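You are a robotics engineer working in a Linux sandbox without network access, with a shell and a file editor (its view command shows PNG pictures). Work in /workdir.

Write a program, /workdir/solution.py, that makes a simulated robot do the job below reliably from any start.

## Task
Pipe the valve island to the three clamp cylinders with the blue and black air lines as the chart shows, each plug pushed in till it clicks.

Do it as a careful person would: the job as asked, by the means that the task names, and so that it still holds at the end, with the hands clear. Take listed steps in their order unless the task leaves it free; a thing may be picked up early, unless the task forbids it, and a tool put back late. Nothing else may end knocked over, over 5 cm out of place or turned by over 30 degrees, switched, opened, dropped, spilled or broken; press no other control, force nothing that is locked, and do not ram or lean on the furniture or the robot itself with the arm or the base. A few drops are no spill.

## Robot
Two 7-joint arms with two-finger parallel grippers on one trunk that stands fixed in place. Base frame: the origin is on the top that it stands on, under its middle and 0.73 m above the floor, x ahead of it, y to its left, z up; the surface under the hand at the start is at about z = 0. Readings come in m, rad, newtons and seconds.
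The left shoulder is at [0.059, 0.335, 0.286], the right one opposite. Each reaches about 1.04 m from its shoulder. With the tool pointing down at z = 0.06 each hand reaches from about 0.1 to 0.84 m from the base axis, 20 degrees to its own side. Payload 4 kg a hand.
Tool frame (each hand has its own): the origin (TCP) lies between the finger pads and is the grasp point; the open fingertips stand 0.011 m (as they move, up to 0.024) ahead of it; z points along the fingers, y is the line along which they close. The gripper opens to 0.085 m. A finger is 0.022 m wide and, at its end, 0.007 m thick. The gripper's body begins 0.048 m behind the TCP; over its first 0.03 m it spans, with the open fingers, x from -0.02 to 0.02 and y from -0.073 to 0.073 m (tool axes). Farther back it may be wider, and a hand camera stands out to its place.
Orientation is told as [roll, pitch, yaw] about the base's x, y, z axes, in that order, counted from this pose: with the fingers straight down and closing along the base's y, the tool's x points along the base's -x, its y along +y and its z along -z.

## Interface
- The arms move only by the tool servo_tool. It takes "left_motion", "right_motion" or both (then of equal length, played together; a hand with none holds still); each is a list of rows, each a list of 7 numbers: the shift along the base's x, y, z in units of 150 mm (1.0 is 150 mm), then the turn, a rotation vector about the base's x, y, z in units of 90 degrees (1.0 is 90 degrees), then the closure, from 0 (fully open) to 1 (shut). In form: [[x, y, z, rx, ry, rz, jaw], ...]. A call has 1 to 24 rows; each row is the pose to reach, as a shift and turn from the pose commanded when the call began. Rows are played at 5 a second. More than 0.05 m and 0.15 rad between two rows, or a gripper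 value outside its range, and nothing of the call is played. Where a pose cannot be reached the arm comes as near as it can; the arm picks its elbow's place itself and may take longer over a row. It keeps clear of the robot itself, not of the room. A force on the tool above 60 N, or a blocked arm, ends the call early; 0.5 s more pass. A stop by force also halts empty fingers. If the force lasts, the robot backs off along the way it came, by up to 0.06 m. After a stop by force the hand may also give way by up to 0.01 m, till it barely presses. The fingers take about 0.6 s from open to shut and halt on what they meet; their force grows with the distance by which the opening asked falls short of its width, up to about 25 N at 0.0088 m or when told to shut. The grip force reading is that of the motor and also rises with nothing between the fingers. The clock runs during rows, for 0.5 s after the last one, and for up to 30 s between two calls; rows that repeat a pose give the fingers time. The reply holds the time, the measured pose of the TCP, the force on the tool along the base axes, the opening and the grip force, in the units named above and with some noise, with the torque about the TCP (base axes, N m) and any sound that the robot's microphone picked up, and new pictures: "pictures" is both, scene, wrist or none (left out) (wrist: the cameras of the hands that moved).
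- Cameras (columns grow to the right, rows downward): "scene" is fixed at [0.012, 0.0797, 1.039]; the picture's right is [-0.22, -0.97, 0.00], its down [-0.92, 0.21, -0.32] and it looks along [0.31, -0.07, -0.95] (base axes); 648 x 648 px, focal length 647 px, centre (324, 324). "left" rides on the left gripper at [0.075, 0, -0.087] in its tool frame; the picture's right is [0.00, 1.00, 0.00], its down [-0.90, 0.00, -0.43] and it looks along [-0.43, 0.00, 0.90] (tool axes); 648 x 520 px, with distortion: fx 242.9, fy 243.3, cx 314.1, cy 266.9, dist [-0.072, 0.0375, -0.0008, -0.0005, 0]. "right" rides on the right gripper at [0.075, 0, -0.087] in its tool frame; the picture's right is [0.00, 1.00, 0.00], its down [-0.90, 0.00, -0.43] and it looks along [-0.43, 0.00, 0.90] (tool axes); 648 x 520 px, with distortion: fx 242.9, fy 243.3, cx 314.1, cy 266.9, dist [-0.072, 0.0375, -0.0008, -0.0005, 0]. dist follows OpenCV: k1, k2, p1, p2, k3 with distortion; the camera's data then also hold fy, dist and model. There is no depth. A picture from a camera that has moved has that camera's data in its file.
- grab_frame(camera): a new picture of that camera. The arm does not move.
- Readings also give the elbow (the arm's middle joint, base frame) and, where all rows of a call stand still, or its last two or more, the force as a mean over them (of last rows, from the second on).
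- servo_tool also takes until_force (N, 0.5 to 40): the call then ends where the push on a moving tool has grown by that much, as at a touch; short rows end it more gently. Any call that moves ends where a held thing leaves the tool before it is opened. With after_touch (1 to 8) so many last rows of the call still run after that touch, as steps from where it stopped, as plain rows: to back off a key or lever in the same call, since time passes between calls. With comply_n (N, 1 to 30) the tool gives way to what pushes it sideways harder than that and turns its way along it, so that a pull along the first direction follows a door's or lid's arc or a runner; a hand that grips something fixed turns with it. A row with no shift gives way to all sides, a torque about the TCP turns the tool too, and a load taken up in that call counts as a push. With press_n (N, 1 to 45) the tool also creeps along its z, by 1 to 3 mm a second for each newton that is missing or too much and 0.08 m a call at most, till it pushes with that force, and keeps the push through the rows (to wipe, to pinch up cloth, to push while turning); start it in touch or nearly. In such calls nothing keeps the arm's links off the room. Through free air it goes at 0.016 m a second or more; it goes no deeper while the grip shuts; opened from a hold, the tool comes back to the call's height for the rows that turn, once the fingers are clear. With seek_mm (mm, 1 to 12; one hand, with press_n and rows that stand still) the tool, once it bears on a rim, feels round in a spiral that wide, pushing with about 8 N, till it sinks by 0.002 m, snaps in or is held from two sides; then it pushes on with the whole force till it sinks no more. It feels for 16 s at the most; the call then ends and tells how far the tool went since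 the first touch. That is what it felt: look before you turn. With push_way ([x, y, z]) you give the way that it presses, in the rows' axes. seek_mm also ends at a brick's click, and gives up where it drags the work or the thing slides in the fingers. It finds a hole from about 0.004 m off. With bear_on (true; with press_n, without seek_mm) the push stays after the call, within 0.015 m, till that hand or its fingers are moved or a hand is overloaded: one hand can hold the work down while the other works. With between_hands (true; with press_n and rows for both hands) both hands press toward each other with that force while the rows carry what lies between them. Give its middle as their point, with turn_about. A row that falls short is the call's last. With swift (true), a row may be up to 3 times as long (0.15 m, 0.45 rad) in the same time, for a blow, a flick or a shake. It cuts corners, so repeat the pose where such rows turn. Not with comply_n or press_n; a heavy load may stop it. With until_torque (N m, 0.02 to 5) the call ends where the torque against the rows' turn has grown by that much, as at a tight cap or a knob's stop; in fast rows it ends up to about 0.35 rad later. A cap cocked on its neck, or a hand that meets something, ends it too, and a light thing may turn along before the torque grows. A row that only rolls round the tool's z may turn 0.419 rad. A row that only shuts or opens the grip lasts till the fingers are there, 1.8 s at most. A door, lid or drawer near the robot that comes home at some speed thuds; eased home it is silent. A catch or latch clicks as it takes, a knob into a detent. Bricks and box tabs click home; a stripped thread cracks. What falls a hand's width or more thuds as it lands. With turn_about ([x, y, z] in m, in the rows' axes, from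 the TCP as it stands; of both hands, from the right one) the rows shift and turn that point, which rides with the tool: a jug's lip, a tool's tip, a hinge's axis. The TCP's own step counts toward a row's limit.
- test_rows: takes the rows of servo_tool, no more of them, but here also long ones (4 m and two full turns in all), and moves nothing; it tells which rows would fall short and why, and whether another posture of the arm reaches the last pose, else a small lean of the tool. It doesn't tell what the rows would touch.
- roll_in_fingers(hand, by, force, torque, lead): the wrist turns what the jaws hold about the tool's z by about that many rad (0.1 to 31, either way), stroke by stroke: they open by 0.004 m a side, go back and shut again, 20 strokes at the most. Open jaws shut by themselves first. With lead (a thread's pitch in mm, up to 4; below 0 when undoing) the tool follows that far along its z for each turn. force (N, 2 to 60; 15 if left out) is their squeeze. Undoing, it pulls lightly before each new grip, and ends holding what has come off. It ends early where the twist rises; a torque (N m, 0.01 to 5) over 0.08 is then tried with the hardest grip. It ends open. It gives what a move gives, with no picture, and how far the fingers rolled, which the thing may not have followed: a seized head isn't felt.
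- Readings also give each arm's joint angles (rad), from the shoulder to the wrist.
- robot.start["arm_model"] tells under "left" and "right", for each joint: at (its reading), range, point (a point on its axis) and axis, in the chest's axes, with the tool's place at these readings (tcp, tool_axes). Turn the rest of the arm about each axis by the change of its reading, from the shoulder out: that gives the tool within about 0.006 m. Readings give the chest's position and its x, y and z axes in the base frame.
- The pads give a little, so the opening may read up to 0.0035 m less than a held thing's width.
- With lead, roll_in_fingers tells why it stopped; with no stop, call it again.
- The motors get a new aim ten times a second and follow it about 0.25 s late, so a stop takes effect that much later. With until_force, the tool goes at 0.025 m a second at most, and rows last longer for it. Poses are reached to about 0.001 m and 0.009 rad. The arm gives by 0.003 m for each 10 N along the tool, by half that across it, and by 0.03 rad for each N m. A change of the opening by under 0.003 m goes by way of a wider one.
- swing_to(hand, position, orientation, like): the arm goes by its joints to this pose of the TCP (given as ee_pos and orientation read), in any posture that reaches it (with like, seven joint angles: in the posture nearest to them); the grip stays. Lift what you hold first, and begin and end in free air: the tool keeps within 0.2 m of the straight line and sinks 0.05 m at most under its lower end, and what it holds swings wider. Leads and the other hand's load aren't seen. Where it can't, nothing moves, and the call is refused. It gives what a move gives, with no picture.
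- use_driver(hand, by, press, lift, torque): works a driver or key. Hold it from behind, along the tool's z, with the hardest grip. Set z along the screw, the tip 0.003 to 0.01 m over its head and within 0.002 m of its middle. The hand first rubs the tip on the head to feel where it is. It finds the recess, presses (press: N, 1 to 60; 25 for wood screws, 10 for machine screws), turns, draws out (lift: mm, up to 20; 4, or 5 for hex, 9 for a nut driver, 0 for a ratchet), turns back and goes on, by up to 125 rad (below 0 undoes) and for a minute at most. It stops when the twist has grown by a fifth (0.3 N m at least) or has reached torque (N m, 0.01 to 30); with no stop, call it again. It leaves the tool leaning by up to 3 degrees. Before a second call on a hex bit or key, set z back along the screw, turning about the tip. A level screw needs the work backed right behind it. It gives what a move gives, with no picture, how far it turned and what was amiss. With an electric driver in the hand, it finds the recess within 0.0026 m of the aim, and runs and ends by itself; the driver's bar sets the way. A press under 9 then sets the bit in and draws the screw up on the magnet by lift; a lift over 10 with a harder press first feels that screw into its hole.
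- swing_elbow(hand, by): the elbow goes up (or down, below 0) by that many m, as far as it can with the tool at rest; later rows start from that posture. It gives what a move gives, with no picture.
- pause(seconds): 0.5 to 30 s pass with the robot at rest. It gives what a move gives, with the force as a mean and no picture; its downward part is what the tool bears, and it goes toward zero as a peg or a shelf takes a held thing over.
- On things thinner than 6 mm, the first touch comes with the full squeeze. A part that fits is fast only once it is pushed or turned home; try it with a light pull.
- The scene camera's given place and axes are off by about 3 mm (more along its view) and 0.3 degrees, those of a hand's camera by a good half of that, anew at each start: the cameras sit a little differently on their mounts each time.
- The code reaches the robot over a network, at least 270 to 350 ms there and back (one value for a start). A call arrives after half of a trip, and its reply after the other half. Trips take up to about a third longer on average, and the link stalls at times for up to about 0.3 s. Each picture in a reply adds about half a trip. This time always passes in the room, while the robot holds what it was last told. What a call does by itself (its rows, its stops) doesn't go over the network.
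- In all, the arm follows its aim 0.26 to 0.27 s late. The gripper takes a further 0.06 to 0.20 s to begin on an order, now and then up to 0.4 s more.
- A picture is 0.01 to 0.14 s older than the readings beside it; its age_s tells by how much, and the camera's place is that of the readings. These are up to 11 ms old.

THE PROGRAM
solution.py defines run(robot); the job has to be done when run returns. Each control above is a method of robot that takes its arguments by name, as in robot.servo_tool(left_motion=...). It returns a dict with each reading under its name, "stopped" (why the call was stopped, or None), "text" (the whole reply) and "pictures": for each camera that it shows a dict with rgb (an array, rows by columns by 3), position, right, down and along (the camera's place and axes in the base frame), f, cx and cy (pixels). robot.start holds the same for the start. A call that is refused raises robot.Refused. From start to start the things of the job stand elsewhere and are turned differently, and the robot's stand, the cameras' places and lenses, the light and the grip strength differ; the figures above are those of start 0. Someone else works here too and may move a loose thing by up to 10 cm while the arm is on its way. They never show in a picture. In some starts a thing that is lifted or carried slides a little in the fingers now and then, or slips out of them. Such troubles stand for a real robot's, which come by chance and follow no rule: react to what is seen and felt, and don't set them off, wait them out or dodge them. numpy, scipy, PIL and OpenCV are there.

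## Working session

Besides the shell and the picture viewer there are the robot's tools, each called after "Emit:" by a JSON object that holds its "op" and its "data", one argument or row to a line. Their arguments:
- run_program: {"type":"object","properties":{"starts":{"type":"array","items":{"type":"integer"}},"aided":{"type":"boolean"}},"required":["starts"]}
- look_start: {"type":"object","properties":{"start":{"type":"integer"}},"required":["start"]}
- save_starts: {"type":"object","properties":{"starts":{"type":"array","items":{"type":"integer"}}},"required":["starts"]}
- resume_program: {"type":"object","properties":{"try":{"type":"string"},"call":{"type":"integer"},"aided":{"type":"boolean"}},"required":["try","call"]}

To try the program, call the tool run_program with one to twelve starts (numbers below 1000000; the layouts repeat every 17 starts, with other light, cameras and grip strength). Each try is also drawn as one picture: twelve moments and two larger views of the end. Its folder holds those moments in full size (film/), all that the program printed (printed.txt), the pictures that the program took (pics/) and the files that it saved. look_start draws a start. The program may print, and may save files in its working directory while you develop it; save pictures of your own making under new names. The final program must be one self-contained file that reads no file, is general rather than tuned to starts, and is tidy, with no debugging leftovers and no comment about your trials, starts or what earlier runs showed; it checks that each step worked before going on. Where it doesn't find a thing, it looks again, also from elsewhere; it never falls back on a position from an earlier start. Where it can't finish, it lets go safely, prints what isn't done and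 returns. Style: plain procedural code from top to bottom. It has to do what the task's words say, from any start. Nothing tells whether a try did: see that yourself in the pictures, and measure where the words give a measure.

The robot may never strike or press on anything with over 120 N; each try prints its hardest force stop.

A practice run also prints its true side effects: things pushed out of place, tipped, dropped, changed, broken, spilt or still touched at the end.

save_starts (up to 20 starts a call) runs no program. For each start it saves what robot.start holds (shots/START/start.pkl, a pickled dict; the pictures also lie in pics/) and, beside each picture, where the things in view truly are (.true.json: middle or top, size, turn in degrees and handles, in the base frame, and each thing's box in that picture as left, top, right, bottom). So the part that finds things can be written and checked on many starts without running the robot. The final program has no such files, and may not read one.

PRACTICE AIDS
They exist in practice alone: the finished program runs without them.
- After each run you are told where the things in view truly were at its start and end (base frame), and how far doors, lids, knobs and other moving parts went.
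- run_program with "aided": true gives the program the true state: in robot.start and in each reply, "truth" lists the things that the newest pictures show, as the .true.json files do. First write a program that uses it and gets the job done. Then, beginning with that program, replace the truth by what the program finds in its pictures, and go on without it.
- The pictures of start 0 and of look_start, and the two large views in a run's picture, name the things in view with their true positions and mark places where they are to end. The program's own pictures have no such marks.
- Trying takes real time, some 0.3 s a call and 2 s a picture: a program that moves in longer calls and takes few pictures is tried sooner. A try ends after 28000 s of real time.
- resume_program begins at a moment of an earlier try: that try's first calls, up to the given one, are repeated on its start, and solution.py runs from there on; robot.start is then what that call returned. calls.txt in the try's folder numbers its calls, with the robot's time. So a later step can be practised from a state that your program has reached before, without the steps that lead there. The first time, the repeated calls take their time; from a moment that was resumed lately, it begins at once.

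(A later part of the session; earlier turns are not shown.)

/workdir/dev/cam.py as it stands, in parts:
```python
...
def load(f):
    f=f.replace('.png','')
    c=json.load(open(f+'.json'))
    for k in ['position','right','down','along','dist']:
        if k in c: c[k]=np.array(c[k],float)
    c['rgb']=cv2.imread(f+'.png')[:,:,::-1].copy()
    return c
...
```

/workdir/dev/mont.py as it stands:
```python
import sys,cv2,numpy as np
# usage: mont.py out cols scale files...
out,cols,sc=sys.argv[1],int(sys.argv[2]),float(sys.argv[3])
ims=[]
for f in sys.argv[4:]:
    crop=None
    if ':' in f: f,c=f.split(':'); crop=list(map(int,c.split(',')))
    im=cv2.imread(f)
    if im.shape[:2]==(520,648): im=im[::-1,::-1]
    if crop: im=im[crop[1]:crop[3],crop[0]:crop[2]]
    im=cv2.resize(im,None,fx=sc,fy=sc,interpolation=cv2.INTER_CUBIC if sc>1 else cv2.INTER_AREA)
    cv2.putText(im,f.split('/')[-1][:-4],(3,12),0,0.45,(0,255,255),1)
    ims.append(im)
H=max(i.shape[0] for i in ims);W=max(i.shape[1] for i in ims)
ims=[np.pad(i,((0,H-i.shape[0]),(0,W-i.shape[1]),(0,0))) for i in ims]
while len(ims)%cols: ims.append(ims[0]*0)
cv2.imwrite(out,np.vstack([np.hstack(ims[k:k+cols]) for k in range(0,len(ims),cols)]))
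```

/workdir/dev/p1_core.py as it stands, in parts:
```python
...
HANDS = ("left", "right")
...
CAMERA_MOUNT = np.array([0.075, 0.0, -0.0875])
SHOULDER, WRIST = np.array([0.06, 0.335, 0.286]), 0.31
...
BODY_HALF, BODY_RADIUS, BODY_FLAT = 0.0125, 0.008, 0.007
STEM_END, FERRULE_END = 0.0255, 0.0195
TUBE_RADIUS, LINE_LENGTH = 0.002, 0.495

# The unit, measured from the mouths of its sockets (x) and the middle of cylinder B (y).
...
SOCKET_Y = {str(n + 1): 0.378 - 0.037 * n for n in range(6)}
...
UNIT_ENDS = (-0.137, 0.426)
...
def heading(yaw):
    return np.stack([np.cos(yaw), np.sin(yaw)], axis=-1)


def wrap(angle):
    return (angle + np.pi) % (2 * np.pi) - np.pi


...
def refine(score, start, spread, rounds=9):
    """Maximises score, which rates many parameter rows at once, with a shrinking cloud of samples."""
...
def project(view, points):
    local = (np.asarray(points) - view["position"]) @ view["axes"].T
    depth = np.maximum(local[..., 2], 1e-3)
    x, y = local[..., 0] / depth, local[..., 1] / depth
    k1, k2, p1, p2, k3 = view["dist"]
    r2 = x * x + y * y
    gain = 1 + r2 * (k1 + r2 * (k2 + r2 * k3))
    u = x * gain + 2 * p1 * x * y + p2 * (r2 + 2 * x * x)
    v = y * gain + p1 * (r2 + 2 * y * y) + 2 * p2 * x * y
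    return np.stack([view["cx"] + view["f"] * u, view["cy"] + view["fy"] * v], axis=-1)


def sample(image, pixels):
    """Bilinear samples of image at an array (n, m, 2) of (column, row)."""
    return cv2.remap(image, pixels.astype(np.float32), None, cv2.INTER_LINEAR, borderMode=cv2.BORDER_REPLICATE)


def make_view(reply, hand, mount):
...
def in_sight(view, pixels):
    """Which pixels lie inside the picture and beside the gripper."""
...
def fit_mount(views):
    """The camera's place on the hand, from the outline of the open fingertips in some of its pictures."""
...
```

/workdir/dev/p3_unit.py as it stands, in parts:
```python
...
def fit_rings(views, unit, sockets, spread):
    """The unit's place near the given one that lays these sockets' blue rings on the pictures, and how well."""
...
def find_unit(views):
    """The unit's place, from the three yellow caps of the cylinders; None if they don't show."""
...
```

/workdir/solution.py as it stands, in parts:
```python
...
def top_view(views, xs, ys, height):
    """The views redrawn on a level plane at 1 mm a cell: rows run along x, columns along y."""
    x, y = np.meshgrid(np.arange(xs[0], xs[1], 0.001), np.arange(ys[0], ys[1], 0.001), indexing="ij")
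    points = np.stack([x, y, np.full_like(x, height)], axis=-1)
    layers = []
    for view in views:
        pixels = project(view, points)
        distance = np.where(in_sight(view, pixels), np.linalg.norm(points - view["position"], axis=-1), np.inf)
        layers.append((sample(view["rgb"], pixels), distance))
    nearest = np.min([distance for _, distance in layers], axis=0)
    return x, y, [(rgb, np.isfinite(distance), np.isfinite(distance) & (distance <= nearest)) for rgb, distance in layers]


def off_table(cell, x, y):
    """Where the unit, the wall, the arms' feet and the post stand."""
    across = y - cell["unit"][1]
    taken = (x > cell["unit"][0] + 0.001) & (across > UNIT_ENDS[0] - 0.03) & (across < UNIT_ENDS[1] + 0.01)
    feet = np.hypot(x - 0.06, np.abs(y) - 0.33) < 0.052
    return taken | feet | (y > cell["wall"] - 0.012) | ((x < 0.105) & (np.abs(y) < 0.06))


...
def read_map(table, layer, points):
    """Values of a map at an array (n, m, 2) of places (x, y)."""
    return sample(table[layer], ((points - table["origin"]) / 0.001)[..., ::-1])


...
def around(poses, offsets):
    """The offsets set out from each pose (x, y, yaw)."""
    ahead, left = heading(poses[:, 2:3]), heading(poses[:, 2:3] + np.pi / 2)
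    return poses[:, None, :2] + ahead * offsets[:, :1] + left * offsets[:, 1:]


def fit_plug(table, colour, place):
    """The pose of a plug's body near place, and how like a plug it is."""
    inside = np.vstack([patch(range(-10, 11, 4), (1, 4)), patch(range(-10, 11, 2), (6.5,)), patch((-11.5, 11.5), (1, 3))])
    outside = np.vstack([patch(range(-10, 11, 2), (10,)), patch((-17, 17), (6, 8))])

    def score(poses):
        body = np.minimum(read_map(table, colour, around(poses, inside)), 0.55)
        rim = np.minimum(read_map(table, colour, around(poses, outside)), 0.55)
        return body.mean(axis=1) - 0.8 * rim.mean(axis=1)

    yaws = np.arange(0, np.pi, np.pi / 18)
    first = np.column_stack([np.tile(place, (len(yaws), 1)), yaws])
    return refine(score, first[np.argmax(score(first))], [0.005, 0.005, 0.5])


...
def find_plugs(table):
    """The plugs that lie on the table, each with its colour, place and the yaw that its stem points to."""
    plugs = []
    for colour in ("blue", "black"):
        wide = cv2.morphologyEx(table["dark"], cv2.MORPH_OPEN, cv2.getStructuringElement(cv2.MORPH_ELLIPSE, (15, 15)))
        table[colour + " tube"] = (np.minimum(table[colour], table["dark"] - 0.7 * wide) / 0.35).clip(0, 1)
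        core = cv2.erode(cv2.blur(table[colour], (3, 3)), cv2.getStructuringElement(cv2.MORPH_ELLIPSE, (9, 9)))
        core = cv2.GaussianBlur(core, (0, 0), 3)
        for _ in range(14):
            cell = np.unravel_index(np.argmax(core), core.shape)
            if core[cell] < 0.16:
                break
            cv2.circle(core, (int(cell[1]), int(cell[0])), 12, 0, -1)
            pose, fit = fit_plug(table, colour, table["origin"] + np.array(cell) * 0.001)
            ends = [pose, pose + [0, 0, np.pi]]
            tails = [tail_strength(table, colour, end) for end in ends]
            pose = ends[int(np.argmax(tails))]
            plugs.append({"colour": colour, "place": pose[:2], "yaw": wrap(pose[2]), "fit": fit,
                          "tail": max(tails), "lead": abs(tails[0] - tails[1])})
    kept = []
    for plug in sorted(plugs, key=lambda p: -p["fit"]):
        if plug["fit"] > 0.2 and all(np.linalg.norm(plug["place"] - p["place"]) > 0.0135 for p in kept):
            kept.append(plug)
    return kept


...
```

Emit:
{"op": "run_program", "data": {
  "starts": [3,14]
}}

```text
start 3: the program ran to its end; ended at 61 s after 26 calls; force stops 0; side effects: none; picture: runs/010_start3/film.png
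truly, at the start (base frame, m): blue air line middle [0.203, -0.008, 0.003]; blue air plug middle [0.2, 0.258, 0.007], turned -10.0 degrees; blue air plug middle [0.216, -0.276, 0.007], turned -179.0 degrees; black air line middle [0.246, 0.11, 0.003]; black air plug middle [0.219, 0.376, 0.007], turned 1.0 degrees; black air plug middle [0.276, -0.157, 0.007], turned -176.0 degrees; black air line middle [0.203, 0.095, 0.004]; black air plug middle [0.276, 0.355, 0.007], turned -13.0 degrees; black air plug middle [0.14, -0.167, 0.007], turned 165.0 degrees; blue air line middle [0.317, 0.02, 0.003]; blue air plug middle [0.302, 0.29, 0.007], turned 3.0 degrees; blue air plug middle [0.332, -0.249, 0.007], turned -177.0 degrees; black air line middle [0.46, 0.083, 0.003]; black air plug middle [0.464, 0.353, 0.007], turned -1.0 degrees; black air plug middle [0.454, -0.187, 0.007], turned 179.0 degrees; blue air line middle [0.417, 0.016, 0.003]
truly, at the end (base frame, m): blue air line middle [0.203, -0.008, 0.003]; blue air plug middle [0.2, 0.258, 0.007], turned -10.0 degrees; blue air plug middle [0.216, -0.276, 0.007], turned -179.0 degrees; black air line middle [0.246, 0.11, 0.003]; black air plug middle [0.219, 0.376, 0.007], turned 1.0 degrees; black air plug middle [0.276, -0.157, 0.007], turned -176.0 degrees; black air line middle [0.203, 0.095, 0.004]; black air plug middle [0.276, 0.355, 0.007], turned -13.0 degrees; black air plug middle [0.14, -0.167, 0.007], turned 165.0 degrees; blue air line middle [0.317, 0.02, 0.003]; blue air plug middle [0.302, 0.29, 0.007], turned 3.0 degrees; blue air plug middle [0.332, -0.249, 0.007], turned -177.0 degrees; black air line middle [0.459, 0.083, 0.003]; black air plug middle [0.464, 0.353, 0.007], turned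 -1.0 degrees; black air plug middle [0.448, -0.187, 0.007], turned 176.0 degrees; blue air line middle [0.417, 0.016, 0.003]

start 14: the program ran to its end; ended at 53 s after 26 calls; force stops 0; side effects: none; picture: runs/010_start14/film.png
truly, at the start (base frame, m): blue air line middle [0.246, -0.245, 0.004]; blue air plug middle [0.243, 0.024, 0.007], turned 2.0 degrees; blue air plug middle [0.244, -0.514, 0.007], turned 179.0 degrees; black air line middle [0.234, -0.119, 0.003]; black air plug middle [0.278, 0.148, 0.007], turned -9.0 degrees; black air plug middle [0.197, -0.385, 0.007], turned 173.0 degrees; black air line middle [0.352, -0.234, 0.003]; black air plug middle [0.288, 0.027, 0.007], turned 14.0 degrees; black air plug middle [0.417, -0.496, 0.007], turned -166.0 degrees; blue air line middle [0.373, -0.083, 0.003]; blue air plug middle [0.379, 0.186, 0.007], turned -4.0 degrees; blue air plug middle [0.344, -0.351, 0.007], turned 170.0 degrees; black air line middle [0.464, -0.169, 0.003]; black air plug middle [0.464, 0.101, 0.007], turned 0.0 degrees; black air plug middle [0.464, -0.439, 0.007], turned -180.0 degrees; blue air line middle [0.424, -0.047, 0.003]
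truly, at the end (base frame, m): blue air line middle [0.246, -0.245, 0.004]; blue air plug middle [0.243, 0.024, 0.007], turned 2.0 degrees; blue air plug middle [0.244, -0.514, 0.007], turned 179.0 degrees; black air line middle [0.234, -0.119, 0.003]; black air plug middle [0.278, 0.148, 0.007], turned -9.0 degrees; black air plug middle [0.197, -0.385, 0.007], turned 173.0 degrees; black air line middle [0.352, -0.234, 0.003]; black air plug middle [0.288, 0.027, 0.007], turned 14.0 degrees; black air plug middle [0.417, -0.496, 0.007], turned -166.0 degrees; blue air line middle [0.373, -0.083, 0.003]; blue air plug middle [0.379, 0.186, 0.007], turned -4.0 degrees; blue air plug middle [0.344, -0.351, 0.007], turned 170.0 degrees; black air line middle [0.463, -0.169, 0.003]; black air plug middle [0.455, 0.1, 0.007], turned 4.0 degrees; black air plug middle [0.464, -0.439, 0.007], turned -180.0 degrees; blue air line middle [0.424, -0.047, 0.003]
```

```bash
cd /workdir; for i in 3 14; do tail -n +12 runs/010_start$i/log.txt | sed "s/{'left_mean.*//" | cut -c1-150; done; python3 dev/mont.py v/b.png 4 1.2 $(for i in 3 14; do ls runs/010_start$i/pics/*.png | tail -n +8 | grep -v scene | awk '{print $0":170,60,480,380"}'; done)
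```

```text
target black [0.4535, -0.1811] 0.0227 -90.4663
  #6 26s (1.0) swing   l p[0.3362, 0.2761, 0.2901] o[0, 0, 18] F[-0.3, 0.3, -0.8] g0.0853 e0.34  
  #7 28s (1.5) swing   r p[0.446, -0.1808, 0.13] o[0, 0, 0] F[-0.5, 0.1, -0.5] g0.0856 e-0.28  
  #8 29s (2.1) servo pic3  r p[0.4459, -0.1808, 0.1304] o[0, 0, 0] F[-1.0, -0.2, 0.1] g0.0856 e-0.28  
plug [0.4529, -0.1807] -89.8991 0.4351
  #9 31s (1.2) servo   r p[0.4505, -0.1811, 0.0744] o[0, 0, 0] F[0.1, -0.1, 0.2] g0.0063 e-0.27  
  #10 32s (0.6) servo   r p[0.4505, -0.1804, 0.0446] o[0, 0, 0] F[-0.2, 0.0, 1.5] g0.0063 e-0.26  
  #11 34s (1.2) servo  {'until_force': 3} r p[0.4494, -0.1808, 0.0382] o[0, 0, 0] F[-0.3, -0.2, -0.3] g0.0063 e-0.26 STOP stopped in row 7 (right hand
  #12 36s (3.8) servo pic4  r p[0.4494, -0.1807, 0.0381] o[0, 0, 0] F[-1.1, 0.2, 3.9] g0.0063 e-0.26  
  #13 39s (4.2) servo pic5  r p[0.3795, -0.181, 0.0363] o[0, 0, 0] F[-0.1, -0.2, 0.5] g0.0063 e-0.25  
  #14 41s (0.9) servo   r p[0.4095, -0.1806, 0.1184] o[0, 0, 0] F[-0.5, 0.1, -1.1] g0.0807 e-0.28  
  #15 42s (1.9) servo pic6  r p[0.4096, -0.1805, 0.1178] o[0, 0, 0] F[-1.0, 0.4, 1.0] g0.0807 e-0.28  
plug [0.4465, -0.1804] -94.3683 0.4094
target blue [0.4279, 0.2778] 0.0483 87.6757
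  #16 45s (1.5) swing   r p[0.3356, -0.2043, 0.2907] o[0, 0, -17] F[-0.3, 0.1, 0.1] g0.0807 e-0.33  
room 0.0368
  #17 46s (0.8) servo   l p[0.3361, 0.276, 0.29] o[0, 0, 18] F[0.6, 0.4, -0.8] g0.0213 e0.34  
  #18 47s (2.1) servo pic7  l p[0.3361, 0.276, 0.29] o[0, 0, 18] F[0.7, -0.1, -0.7] g0.0213 e0.34  
plug [0.4279, 0.2778] 89.5661 0.4729
  #19 51s (2.1) servo   l p[0.3886, 0.277, 0.1087] o[-22, -4, 70] F[0.1, 0.7, -0.3] g0.0213 e0.35  {'left hand out of reach, approached as far as the 
  #20 54s (2.3) servo pic8 {'until_force': 12} l p[0.3944, 0.2786, 0.0979] o[-23, -3, 75] F[0.6, 0.4, -0.2] g0.0213 e0.54 STOP stopped in row 6 (left 
  #21 55s (1.7) servo pic9  l p[0.3944, 0.2783, 0.0977] o[-23, -3, 75] F[0.0, -0.5, 0.1] g0.0000 e0.54  
  #22 56s (1.6) servo pic10  l p[0.3928, 0.2777, 0.0966] o[-23, -3, 75] F[0.5, 0.6, 1.6] g0.0000 e0.53  {'left hand out of reach, approached as far as
  #23 57s (0.9) servo   l p[0.3924, 0.2773, 0.0967] o[-23, -3, 75] F[0.2, 0.4, -0.5] g0.0000 e0.54  {'left hand out of reach, approached as far as the
  #24 58s (0.7) servo   l p[0.3928, 0.2781, 0.0955] o[-23, -3, 75] F[0.3, 0.3, 0.5] g0.0301 e0.54  
  #25 60s (1.2) servo   l p[0.3949, 0.2795, 0.1016] o[-24, -4, 75] F[-0.1, 1.1, -0.6] g0.0301 e0.54 STOP stopped in row 2 (left hand): the arm was blo
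  #26 61s (1.7) servo pic11  l p[0.3948, 0.2793, 0.1014] o[-24, -4, 75] F[-0.2, 0.1, 0.3] g0.0301 e0.54  
plug [0.4277, 0.2795] 86.327 0.5439
target black [0.4617, 0.0938] 0.0137 101.9752
  #6 15s (1.3) swing   r p[0.3352, -0.3535, 0.29] o[0, 0, -17] F[0.0, -0.1, 0.4] g0.0852 e-0.46  
  #7 17s (2.1) swing   l p[0.4457, 0.0937, 0.1303] o[0, 0, 0] F[0.3, 0.3, 0.5] g0.0851 e0.21  
  #8 18s (1.6) servo pic3  l p[0.4457, 0.0937, 0.1301] o[0, 0, 0] F[-0.3, -0.1, -0.1] g0.0851 e0.21  
plug [0.4626, 0.0934] 92.384 0.3833
  #9 20s (1.0) servo   l p[0.4589, 0.0953, 0.0747] o[0, 0, 0] F[0.2, 0.7, -0.2] g0.0051 e0.20  
  #10 22s (1.2) servo   l p[0.4601, 0.0933, 0.0445] o[0, 0, 0] F[-0.1, 0.1, -0.6] g0.0051 e0.19  
  #11 24s (1.3) servo  {'until_force': 3} l p[0.4601, 0.0919, 0.0383] o[0, 0, 0] F[-0.4, 1.1, 0.7] g0.0051 e0.19 STOP stopped in row 8 (left hand): th
  #12 26s (2.5) servo pic4  l p[0.4603, 0.0912, 0.038] o[0, 0, 0] F[-0.7, 0.6, 4.7] g0.0051 e0.19  
  #13 29s (4.5) servo pic5  l p[0.3909, 0.092, 0.0354] o[0, 0, 0] F[0.5, 0.5, 0.2] g0.0051 e0.18  
  #14 30s (1.1) servo   l p[0.4193, 0.0938, 0.1194] o[0, 0, 0] F[0.2, 0.3, 0.3] g0.0803 e0.22  
  #15 32s (1.6) servo pic6  l p[0.4189, 0.0935, 0.1185] o[0, 0, 0] F[-0.4, -0.6, -0.2] g0.0803 e0.22  
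plug [0.4544, 0.0935] 96.0329 0.4433
target blue [0.4296, -0.3106] 0.0458 -88.0692
  #16 34s (1.8) swing   l p[0.335, 0.1269, 0.2901] o[0, 0, 17] F[-0.5, -0.8, 0.0] g0.0803 e0.29  
room 0.0339
  #17 36s (1.0) servo   r p[0.3353, -0.3535, 0.29] o[0, 0, -17] F[-0.2, -0.1, 0.7] g0.0214 e-0.46  
  #18 37s (1.6) servo pic7  r p[0.3353, -0.3535, 0.29] o[0, 0, -17] F[0.4, -0.2, 0.1] g0.0214 e-0.46  
plug [0.4297, -0.3107] -87.7845 0.471
  #19 41s (2.0) servo   r p[0.3897, -0.3219, 0.1063] o[22, -4, -69] F[-0.4, 0.2, -0.5] g0.0214 e-0.38  {'right hand out of reach, approached as far as
  #20 45s (3.5) servo pic8 {'until_force': 12} r p[0.3944, -0.322, 0.0995] o[23, -3, -71] F[0.0, -0.5, 0.3] g0.0214 e-0.45  {'right hand out of reach,
  #21 47s (1.9) servo pic9  r p[0.3945, -0.3221, 0.0996] o[23, -3, -71] F[0.2, 0.3, 0.4] g0.0001 e-0.45  
  #22 48s (1.4) servo pic10  r p[0.3935, -0.3216, 0.0997] o[23, -3, -71] F[0.4, 0.6, 0.4] g0.0001 e-0.45  {'right hand out of reach, approached as far
  #23 49s (0.8) servo   r p[0.3925, -0.3224, 0.0988] o[22, -3, -71] F[-0.3, -0.6, -0.3] g0.0001 e-0.44  {'right hand out of reach, approached as far a
  #24 51s (0.8) servo   r p[0.3924, -0.3224, 0.0987] o[22, -3, -71] F[0.3, -0.8, 0.5] g0.0299 e-0.44  
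  #25 52s (1.1) servo   r p[0.3895, -0.322, 0.0992] o[22, -3, -71] F[-0.5, 0.1, -0.7] g0.0299 e-0.43  {'right hand out of reach, approached as far as 
  #26 53s (1.5) servo pic11  r p[0.39, -0.3224, 0.0987] o[22, -3, -71] F[-0.5, 0.1, 0.0] g0.0299 e-0.43  
plug [0.4307, -0.3109] -89.8782 0.5467
```

View /workdir/v/b.png

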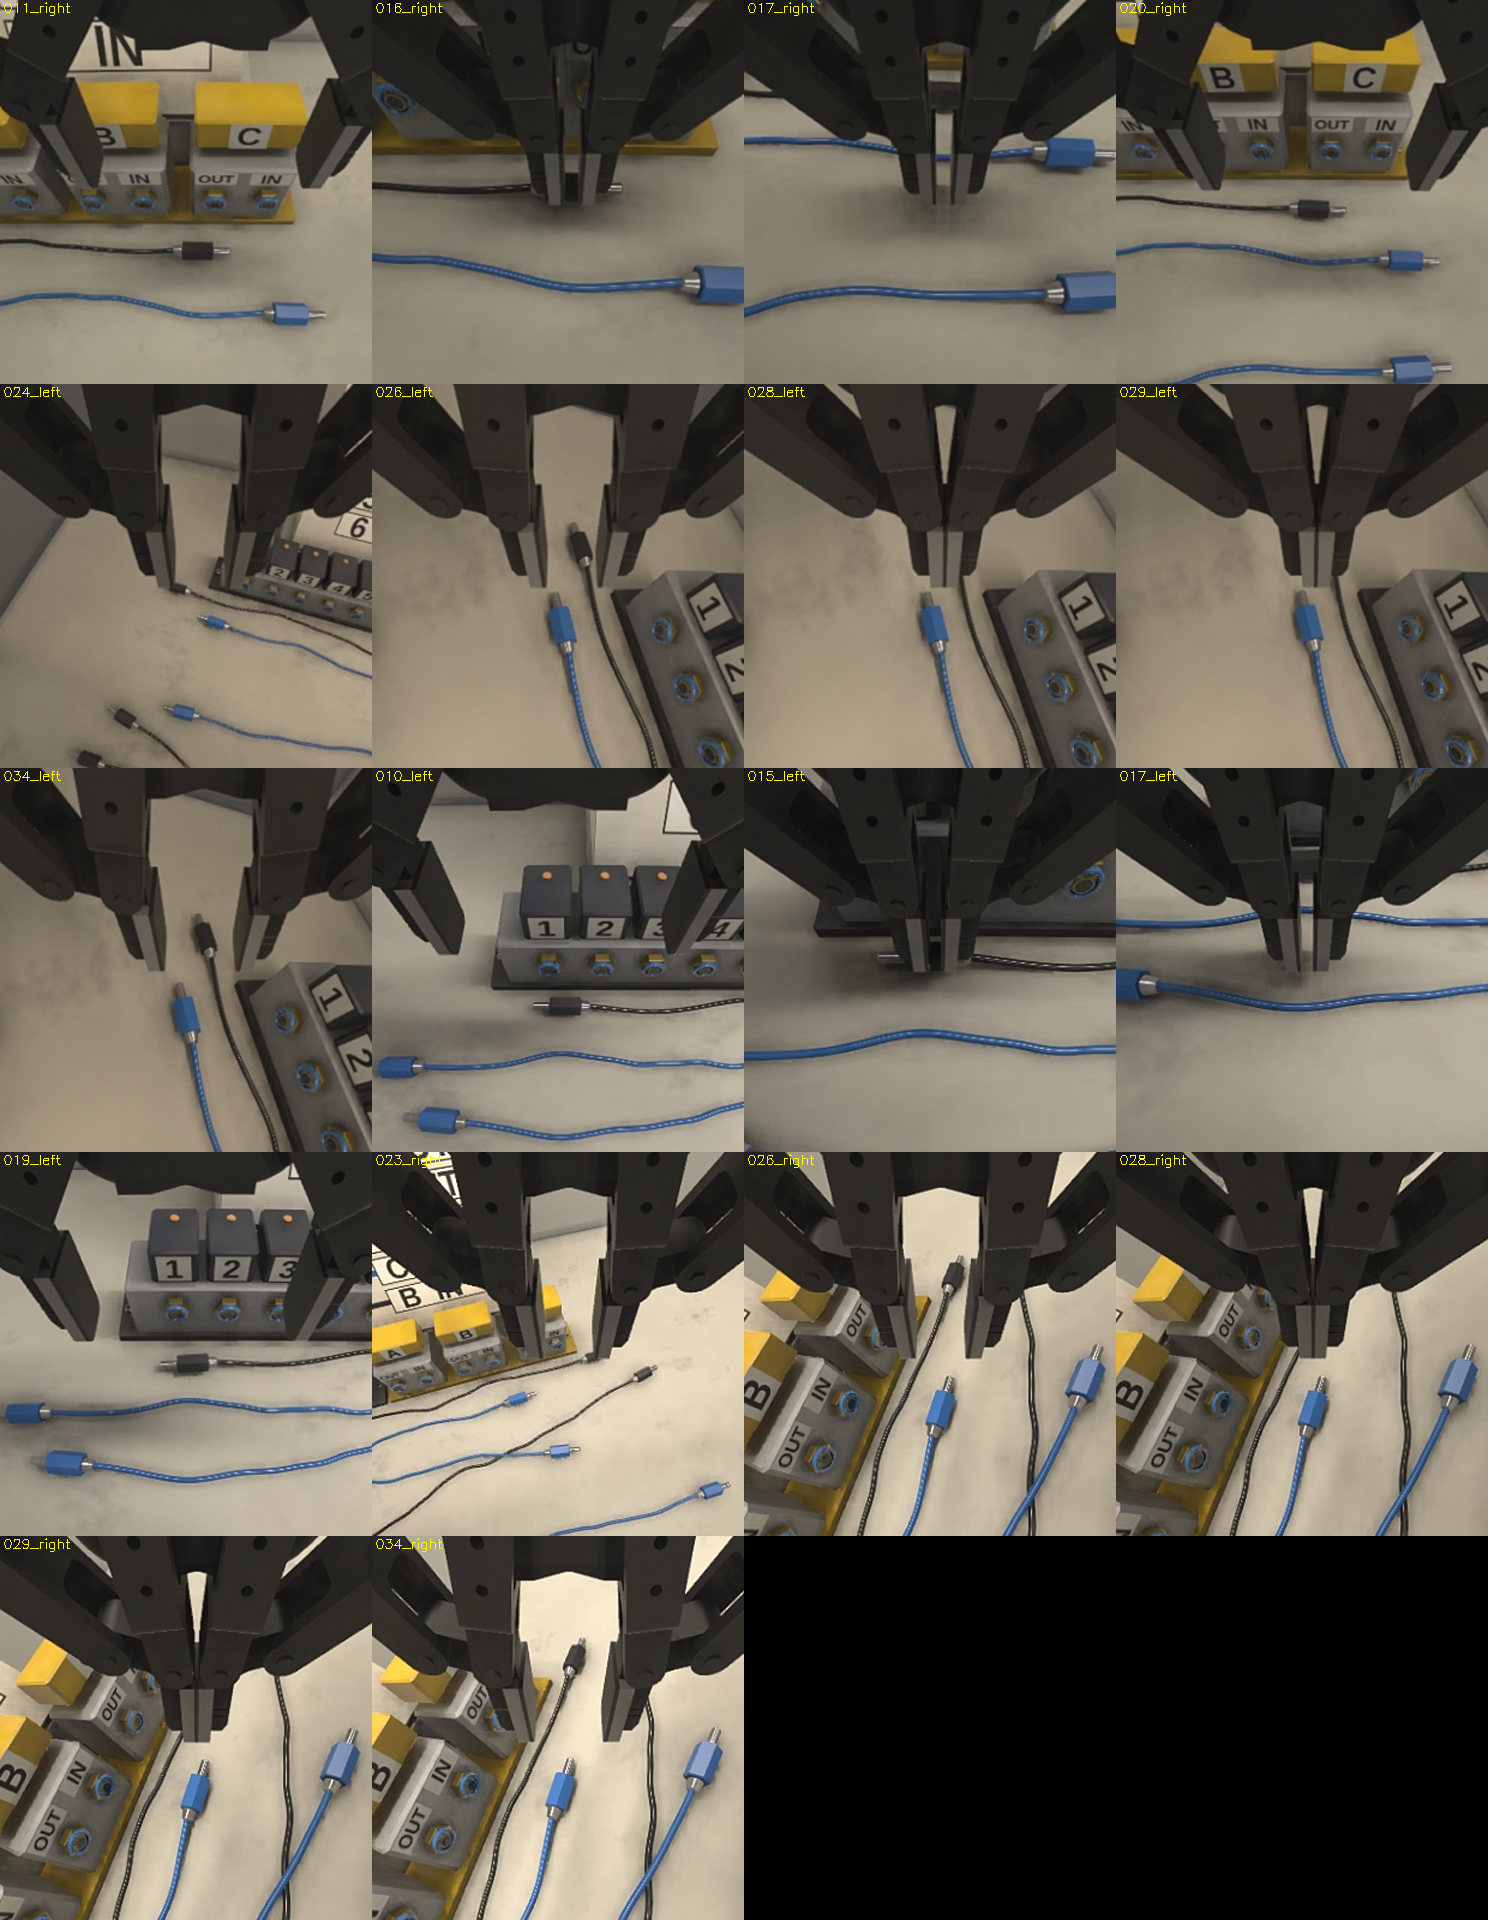

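```bash
cd /workdir; ls runs/010_start3 runs/010_start3/film; python3 -c "
import cv2
im=cv2.imread('runs/010_start3/film.png'); print(im.shape)
h=im.shape[0]
cv2.imwrite('v/a.png',im[int(h*0.55):])"
```

```text
runs/010_start3:
calls.txt
film
film.png
log.txt
pics
printed.txt
replies.pkl
solution.py

runs/010_start3/film:
00_0s.png
01_16s.png
02_22s.png
03_22s.png
04_28s.png
05_34s.png
06_41s.png
07_46s.png
08_54s.png
09_54s.png
10_59s.png
11_61s.png
(1000, 1280, 3)
```

View /workdir/v/a.png

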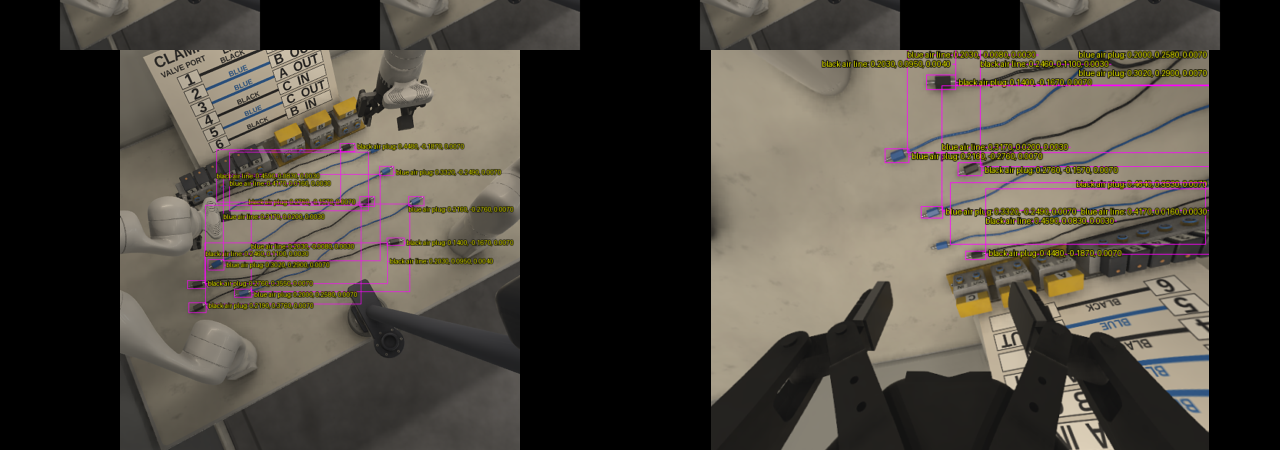

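```bash
cd /workdir; cat > dev/p2_table.py <<'E'


# ---------------------------------------------------------------- the table from above

def top_view(views, xs, ys, height):
    """The views redrawn on a level plane at 1 mm a cell: rows run along x, columns along y.

    Each layer holds the colours, the cells in sight, and how much farther they are than from the nearest camera."""
    x, y = np.meshgrid(np.arange(xs[0], xs[1], 0.001), np.arange(ys[0], ys[1], 0.001), indexing="ij")
    points = np.stack([x, y, np.full_like(x, height)], axis=-1)
    layers = []
    for view in views:
        pixels = project(view, points)
        seen = in_sight(view, pixels)
        layers.append((sample(view["rgb"], pixels), seen, np.linalg.norm(points - view["position"], axis=-1) + ~seen))
    nearest = np.min([distance for _, _, distance in layers], axis=0)
    return x, y, [(rgb, seen, distance - nearest) for rgb, seen, distance in layers]


def off_table(cell, x, y):
    """Where the unit, the wall, the arms' feet and the post stand."""
    across = y - cell["unit"][1]
    unit = (x > cell["unit"][0]) & (across > UNIT_ENDS[0] - 0.004) & (across < UNIT_ENDS[1] + 0.004)
    feet = np.hypot(x - SHOULDER[0], np.abs(y) - SHOULDER[1]) < 0.056
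    return unit | feet | (y > cell["wall"] - 0.012) | ((x < 0.105) & (np.abs(y) < 0.06))


def disc(width):
    return cv2.getStructuringElement(cv2.MORPH_ELLIPSE, (width, width))


def rate_cells(rgb, seen):
    """How dark, blue and black each cell is against the table around it, and how like a tube of each colour."""
    filled = cv2.blur(rgb * seen[..., None], (91, 91)) / (cv2.blur(seen.astype(np.float32), (91, 91))[..., None] + 1e-4)
    rgb = np.where(seen[..., None], rgb, filled).clip(0, 255)
    closed = cv2.morphologyEx(cv2.GaussianBlur(rgb, (0, 0), 1.5), cv2.MORPH_CLOSE, np.ones((21, 21), np.uint8))
    ratio = rgb / (np.maximum(cv2.blur(closed, (7, 7)), cv2.medianBlur(rgb.astype(np.uint8), 51)) + 1)
    dark = seen * (1 - ratio[..., 0]).clip(0, 1)
    tint = 1.5 * (ratio[..., 2] - ratio[..., 0]).clip(0, 1)
    maps = {"dark": dark, "blue": np.minimum(dark, tint), "black": (dark - tint).clip(0, 1)}
    thin = dark - 0.7 * cv2.morphologyEx(dark, cv2.MORPH_OPEN, disc(15))
    for colour in COLOURS:
        maps[colour + " tube"] = cv2.GaussianBlur((np.minimum(maps[colour], thin) / 0.35).clip(0, 1), (0, 0), 0.8)
    return maps


def map_table(cell, views, xs, ys, height=BODY_FLAT):
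    """Maps of the table from the nearest view. Tubes come from both views where they meet, so that a raised one has no gap."""
    x, y, layers = top_view(views, xs, ys, height)
    table = {"origin": np.array([xs[0], ys[0]])}
    for rgb, seen, farther in layers:
        for name, values in rate_cells(rgb, seen & ~off_table(cell, x, y)).items():
            table[name] = np.maximum(table.get(name, 0), values * (farther <= (0.07 if "tube" in name else 0)))
    return table


def read_map(table, layer, points):
    """Values of a map at an array (n, m, 2) of places (x, y)."""
    return sample(table[layer], ((points - table["origin"]) / 0.001)[..., ::-1])


def patch(along, across):
    """A grid of (along, across) offsets given in mm, mirrored about the axis."""
    return np.array([(a, s * c) for s in (-1, 1) for a in along for c in across]) / 1000


def around(poses, offsets):
    """The offsets set out from each pose (x, y, yaw)."""
    ahead, left = heading(poses[:, 2:3]), heading(poses[:, 2:3] + np.pi / 2)
    return poses[:, None, :2] + ahead * offsets[:, :1] + left * offsets[:, 1:]


def fit_plug(table, colour, place):
    """The pose of a plug's body near place, and how like a plug it is."""
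    flanks = patch(range(-10, 11, 2), (6.5,))
    inside = np.vstack([flanks, patch(range(-10, 11, 4), (1, 4)), patch((-11.5, 11.5), (1, 3))])
    outside = np.vstack([patch(range(-10, 11, 2), (10,)), patch((-17, 17), (6, 8))])

    def score(poses):
        body = np.minimum(read_map(table, colour, around(poses, inside)), 0.55)
        rim = np.minimum(read_map(table, colour, around(poses, outside)), 0.55)
        return body.mean(axis=1) - 0.8 * rim.mean(axis=1)

    yaws = np.arange(0, np.pi, np.pi / 18)
    first = np.column_stack([np.tile(place, (len(yaws), 1)), yaws])
    pose, fit = refine(score, first[np.argmax(score(first))], [0.005, 0.005, 0.5])
    return pose, fit, float(read_map(table, colour, around(pose[None], flanks)).reshape(2, -1).mean(axis=1).min())


def tail_strength(table, colour, pose):
    """How plainly a tube leaves the ferrule at the back of this pose."""
    bends, shifts = np.meshgrid(np.linspace(-14, 14, 15), np.linspace(-0.002, 0.002, 3))
    back = np.r_[np.arange(0.021, 0.026, 0.001), np.arange(0.026, 0.05, 0.003)]
    sideways = shifts.reshape(-1, 1) + bends.reshape(-1, 1) * (back - 0.012) ** 2
    offsets = np.stack([-np.broadcast_to(back, sideways.shape), sideways], axis=-1).reshape(-1, 2)
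    values = read_map(table, colour + " tube", around(pose[None], offsets)).reshape(sideways.shape)
    return float((values.mean(axis=1) - 0.006 * np.abs(bends.ravel())).max())


def find_plugs(table):
    """The plugs that lie on the table, each with its colour, place and the yaw that its stem points to."""
    plugs = []
    for colour in COLOURS:
        core = cv2.GaussianBlur(cv2.erode(cv2.blur(table[colour], (3, 3)), disc(9)), (0, 0), 3)
        for _ in range(20):
            row, column = np.unravel_index(np.argmax(core), core.shape)
            if core[row, column] < 0.14:
                break
            cv2.circle(core, (int(column), int(row)), 12, 0, -1)
            pose, fit, flank = fit_plug(table, colour, table["origin"] + 0.001 * np.array([row, column]))
            ends = [pose, pose + [0, 0, np.pi]]
            tails = [tail_strength(table, colour, end) for end in ends]
            pose = ends[int(np.argmax(tails))]
            plugs.append({"colour": colour, "place": pose[:2], "yaw": wrap(pose[2]), "fit": fit, "flank": flank,
                          "tail": max(tails), "lead": abs(tails[0] - tails[1])})
    kept = []
    for plug in sorted(plugs, key=lambda p: -p["fit"]):
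        if plug["fit"] > 0.2 and all(np.linalg.norm(plug["place"] - p["place"]) > 0.0135 for p in kept):
            kept.append(plug)
    return kept


def tail_of(plug):
    return plug["place"] - FERRULE_END * heading(plug["yaw"])


def trace(table, colour, start, yaw, plugs):
    """Follows a tube for a line's length by beam search.

    Gives (score, path, plug), best first: the best way to each of the plugs, and the best way that ends at none."""
    paths, yaws, scores = start[None, None], np.array([yaw]), np.zeros(1)
    turns = np.linspace(-0.48, 0.48, 9)
    ends = [(-np.inf, None, plug) for plug in plugs + [None]]
    for length in np.arange(TRACE_STEP, LINE_LENGTH + 0.07, TRACE_STEP):
        ahead = yaws[:, None] + turns
        tips = paths[:, -1:] + TRACE_STEP * heading(ahead)
        totals = (scores[:, None] + read_map(table, colour + " tube", tips) - 1 - 5 * turns ** 2).ravel()
        order = np.argsort(-totals)
        bins = np.round(np.column_stack([tips.reshape(-1, 2) / 0.002, ahead.ravel() / 0.2])) @ [1e6, 1e3, 1]
        keep = order[np.sort(np.unique(bins[order], return_index=True)[1])[:700]]
        paths = np.concatenate([paths[keep // len(turns)], tips.reshape(-1, 1, 2)[keep]], axis=1)
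        yaws, scores = ahead.ravel()[keep], totals[keep]
        for n, (best, _, plug) in enumerate(ends if length > LINE_LENGTH - 0.09 else []):
            miss = 10 if plug is None else (np.linalg.norm(paths[:, -1] - tail_of(plug), axis=1) / 0.003
                                            + 2 * wrap(yaws - plug["yaw"]) ** 2)
            ratings = scores - miss - ((length - LINE_LENGTH) / 0.02) ** 2
            if ratings.max() > best:
                ends[n] = (ratings.max(), paths[np.argmax(ratings)], plug)
    return sorted(ends, key=lambda end: -end[0])
E
python3 - <<'E'
s=open('/workdir/dev/p1_core.py').read()
s=s.replace("TUBE_RADIUS, LINE_LENGTH = 0.002, 0.495\n","TUBE_RADIUS, LINE_LENGTH, TRACE_STEP = 0.002, 0.495, 0.005\nCOLOURS = (\"blue\", \"black\")\n")
open('/workdir/dev/p1_core.py','w').write(s)
E
cat > dev/lib.py <<'E'
import pickle,time,sys,json,glob,os
def note(*a): print(*[np.round(x, 4).tolist() if isinstance(x, (np.ndarray, float, np.floating)) else x for x in a])
exec(''.join(open(f).read() for f in sorted(glob.glob('/workdir/dev/p[1-8]_*.py'))))
np.set_printoptions(suppress=True,linewidth=170,precision=4)
def load_run(d):
    """replies with pictures restored from pics/"""
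    reps=pickle.load(open(d+'/replies.pkl','rb'))
    files={}
    for f in sorted(glob.glob(d+'/pics/*.png')):
        n,c=os.path.basename(f)[:-4].split('_'); files.setdefault(int(n),{})[c]=f
    keys=[k for k in sorted(files) if k>0]
    for r,k in zip(reps,keys):
        r['files']=files[k]
    return reps
def with_rgb(r):
    for c,p in r['pictures'].items():
        if 'rgb' not in p: p['rgb']=cv2.imread(r['files'][c])[...,::-1].copy()
    return r
def draw(table,plugs,paths=(),sc=1):
    im=np.dstack([255-255*table['black'],255-255*table['dark'],255-255*table['dark']]).clip(0,255).astype(np.uint8)
    im=cv2.resize(im,None,fx=sc,fy=sc)
    f=lambda q: tuple((((q-table['origin'])/0.001+.5)*sc)[::-1].astype(int).tolist())
    for k,path in enumerate(paths):
        col=[(0,200,0),(0,140,255),(200,0,200),(200,200,0),(0,0,255),(100,100,0)][k%6]
        for q in path[::2]: cv2.circle(im,f(q),1,col,-1)
    for p in plugs:
        cv2.arrowedLine(im,f(p['place']),f(p['place']+0.035*heading(p['yaw'])),(0,0,255),1)
    return np.ascontiguousarray(im[::-1,::-1])
E
cat > dev/ev3.py <<'E'
exec(open('/workdir/dev/lib.py').read())
outs=[];F=[]
for i in [4,8,9,10,11,12,13,14,15,16]:
    reps=load_run(f'runs/008_start{i}'); st=pickle.load(open(f'shots/{i}/start.pkl','rb'))
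    reps=[with_rgb(r) for r in reps]
    mount={h:fit_mount([make_view(r,h,CAMERA_MOUNT) for r in [st]+reps]) for h in HANDS}
    views=[make_view(reps[1],h,mount[h]) for h in HANDS]
    u=fit_rings(views,find_unit(views),list(SOCKET_Y),0.008)[0]
    cell={'unit':u,'wall':u[1]+0.70}
    t0=time.time()
    table=map_table(cell,views,(0.09,0.52),(u[1]-0.42,cell['wall']))
    plugs=find_plugs(table); t1=time.time()
    paths=[];res=[]
    for p in plugs:
        e=trace(table,p['colour'],tail_of(p),p['yaw']+np.pi,[q for q in plugs if q['colour']==p['colour'] and q is not p])
        res.append((round(p['fit'],2),round(p['flank'],2),round(p['lead'],2),round(e[0][0]),round(e[0][0]-e[1][0]),len(e[0][1])*5-5,e[0][2] is not None))
        if p['yaw']>0: paths.append(e[0][1])
    print(i,len(plugs),'t %.2f %.2f'%(t1-t0,time.time()-t1),' '.join('%.2f/%.2f/%.1f:%d,%d,%d%s'%(*r[:6],'' if r[6] else '?') for r in res))
    outs.append(draw(table,plugs,paths))
H=min(o.shape[1] for o in outs)
cv2.imwrite('v/a.png',cv2.resize(np.vstack([np.hstack([o[:,:H] for o in outs[k:k+2]]) for k in (0,2,4,6,8)]),None,fx=.75,fy=.75,interpolation=cv2.INTER_AREA))
E
python3 dev/ev3.py
```

```text
4 13 t 0.32 1.20 0.55/0.56/0.9:-5,9,490 0.52/0.49/0.9:-6,9,490 0.49/0.39/1.0:-13,9,490 0.46/0.49/0.9:-13,9,490 0.46/0.64/0.7:-4,9,490 0.46/0.43/0.9:-7,9,490 0.44/0.48/0.7:-6,9,490 0.39/0.36/0.9:-7,9,490 0.37/0.44/0.6:-5,8,490 0.37/0.42/0.5:-6,9,490 0.37/0.53/0.6:-5,9,490 0.36/0.41/0.7:-6,7,490 0.27/0.20/0.4:-57,66,460?
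8 15 t 0.32 1.40 0.51/0.54/0.9:-4,9,490 0.49/0.47/0.9:-7,8,490 0.49/0.53/0.9:-4,7,495 0.48/0.60/0.8:-6,6,490 0.48/0.46/0.8:-7,9,495 0.46/0.37/1.0:-5,9,495 0.46/0.59/0.7:-7,5,490 0.45/0.62/0.7:-7,1,490 0.42/0.63/0.7:-7,1,490 0.40/0.48/1.0:-5,10,490 0.37/0.43/0.8:-5,9,490 0.35/0.42/0.7:-4,9,490 0.33/0.07/0.2:-12,5,440 0.29/0.34/0.4:-38,4,455? 0.27/0.16/0.0:-33,13,455?
9 14 t 0.28 1.33 0.54/0.55/0.9:-5,9,490 0.51/0.50/0.9:-4,9,490 0.50/0.59/0.7:-5,9,490 0.46/0.50/0.8:-5,2,495 0.46/0.41/0.9:-8,10,495 0.45/0.40/0.9:-8,9,490 0.45/0.40/0.9:-9,9,490 0.43/0.55/0.8:-10,9,495 0.37/0.53/0.6:-5,9,495 0.37/0.52/0.7:-5,9,490 0.36/0.36/0.6:-10,9,495 0.28/0.08/0.0:-18,0,430 0.27/0.35/0.2:-10,9,495 0.24/0.22/0.3:-9,6,460
10 12 t 0.29 1.15 0.54/0.53/0.9:-5,10,490 0.52/0.53/0.9:-5,9,490 0.47/0.46/0.9:-7,9,490 0.46/0.41/0.9:-7,8,490 0.45/0.56/0.8:-4,9,490 0.45/0.41/0.9:-7,9,490 0.41/0.45/0.8:-17,14,490? 0.41/0.45/0.8:-4,9,490 0.41/0.53/0.8:-4,9,490 0.36/0.34/0.9:-7,9,490 0.34/0.46/0.8:-5,9,490 0.26/0.18/0.1:-40,20,455?
11 18 t 0.35 1.89 0.54/0.54/0.9:-27,9,485 0.51/0.49/0.9:-27,9,480 0.49/0.58/0.4:-6,5,490 0.49/0.48/0.9:-6,9,490 0.47/0.45/0.9:-5,9,490 0.45/0.58/0.8:-7,4,490 0.44/0.61/0.8:-5,5,490 0.38/0.52/0.7:-23,162,490? 0.37/0.40/0.8:-31,115,490? 0.36/0.33/0.9:-6,9,490 0.36/0.37/0.7:-5,9,490 0.36/0.38/0.6:-6,9,490 0.35/0.40/0.7:-5,9,490 0.34/0.55/0.8:-6,9,490 0.30/0.09/0.8:-31,92,490? 0.30/0.10/0.9:-33,92,490? 0.26/0.18/0.0:-44,38,465? 0.25/0.05/0.1:-32,101,490?
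12 13 t 0.32 1.33 0.52/0.51/0.9:-6,9,490 0.52/0.48/0.9:-7,9,490 0.44/0.41/0.9:-10,9,495 0.43/0.41/0.7:-9,9,490 0.40/0.33/0.9:-6,9,490 0.37/0.47/0.8:-5,9,490 0.36/0.40/0.6:-10,9,490 0.36/0.50/0.8:-6,9,490 0.35/0.32/0.9:-6,9,490 0.34/0.38/0.8:-11,9,490 0.30/0.37/0.9:-15,33,490? 0.25/0.16/0.1:-36,20,455? 0.24/0.04/0.2:-40,28,455?
13 13 t 0.32 1.31 0.54/0.54/0.9:-5,9,490 0.54/0.55/0.9:-5,9,490 0.47/0.45/0.9:-11,9,495 0.45/0.64/0.7:-5,9,490 0.45/0.58/0.7:-4,9,490 0.45/0.43/0.8:-11,9,490 0.44/0.54/0.7:-6,8,490 0.43/0.39/0.9:-6,9,495 0.40/0.46/0.7:-6,9,490 0.39/0.42/0.9:-5,9,495 0.35/0.51/0.8:-5,8,470 0.28/0.23/0.1:-5,9,470 0.23/0.22/0.1:-79,101,475?
14 11 t 0.27 1.06 0.48/0.59/0.7:-9,9,490 0.48/0.49/0.9:-5,9,490 0.48/0.49/0.9:-5,9,490 0.48/0.46/0.9:-5,7,490 0.47/0.59/0.7:-9,9,490 0.47/0.51/0.7:-16,23,490? 0.45/0.42/0.9:-6,8,495 0.45/0.56/0.7:-6,8,495 0.44/0.54/0.9:-4,9,490 0.39/0.43/0.9:-5,9,490 0.33/0.44/0.4:-5,10,495
15 16 t 0.33 1.58 0.54/0.54/0.9:-4,9,490 0.53/0.55/0.9:-4,9,490 0.46/0.56/0.7:-4,9,490 0.45/0.46/0.9:-6,9,490 0.44/0.37/0.9:-6,10,490 0.44/0.49/0.8:-6,9,490 0.42/0.41/0.6:-7,9,490 0.41/0.37/0.9:-6,9,490 0.39/0.57/0.8:-4,9,490 0.38/0.35/1.0:-5,9,490 0.35/0.38/0.9:-10,143,495? 0.35/0.51/0.7:-4,10,490 0.35/0.42/0.8:-5,10,490 0.31/0.11/1.0:-14,123,495? 0.29/0.18/0.6:-10,153,495? 0.24/0.07/0.0:-14,131,495?
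16 17 t 0.35 1.71 0.54/0.55/0.9:-5,9,490 0.50/0.47/0.9:-5,10,490 0.45/0.60/0.8:-6,9,490 0.44/0.39/0.9:-6,10,490 0.43/0.40/0.9:-7,9,490 0.43/0.50/0.8:-8,9,490 0.40/0.51/0.8:-16,4,490? 0.37/0.40/1.0:-6,9,490 0.37/0.46/0.8:-9,9,490 0.33/0.33/0.9:-11,134,495? 0.32/0.24/0.8:-6,9,490 0.29/0.43/0.6:-4,10,490 0.28/0.11/0.2:-10,161,495? 0.27/0.13/0.9:-14,115,495? 0.27/0.29/0.3:-65,70,460? 0.25/0.37/0.1:-74,85,455? 0.25/0.13/0.4:-24,5,445
```

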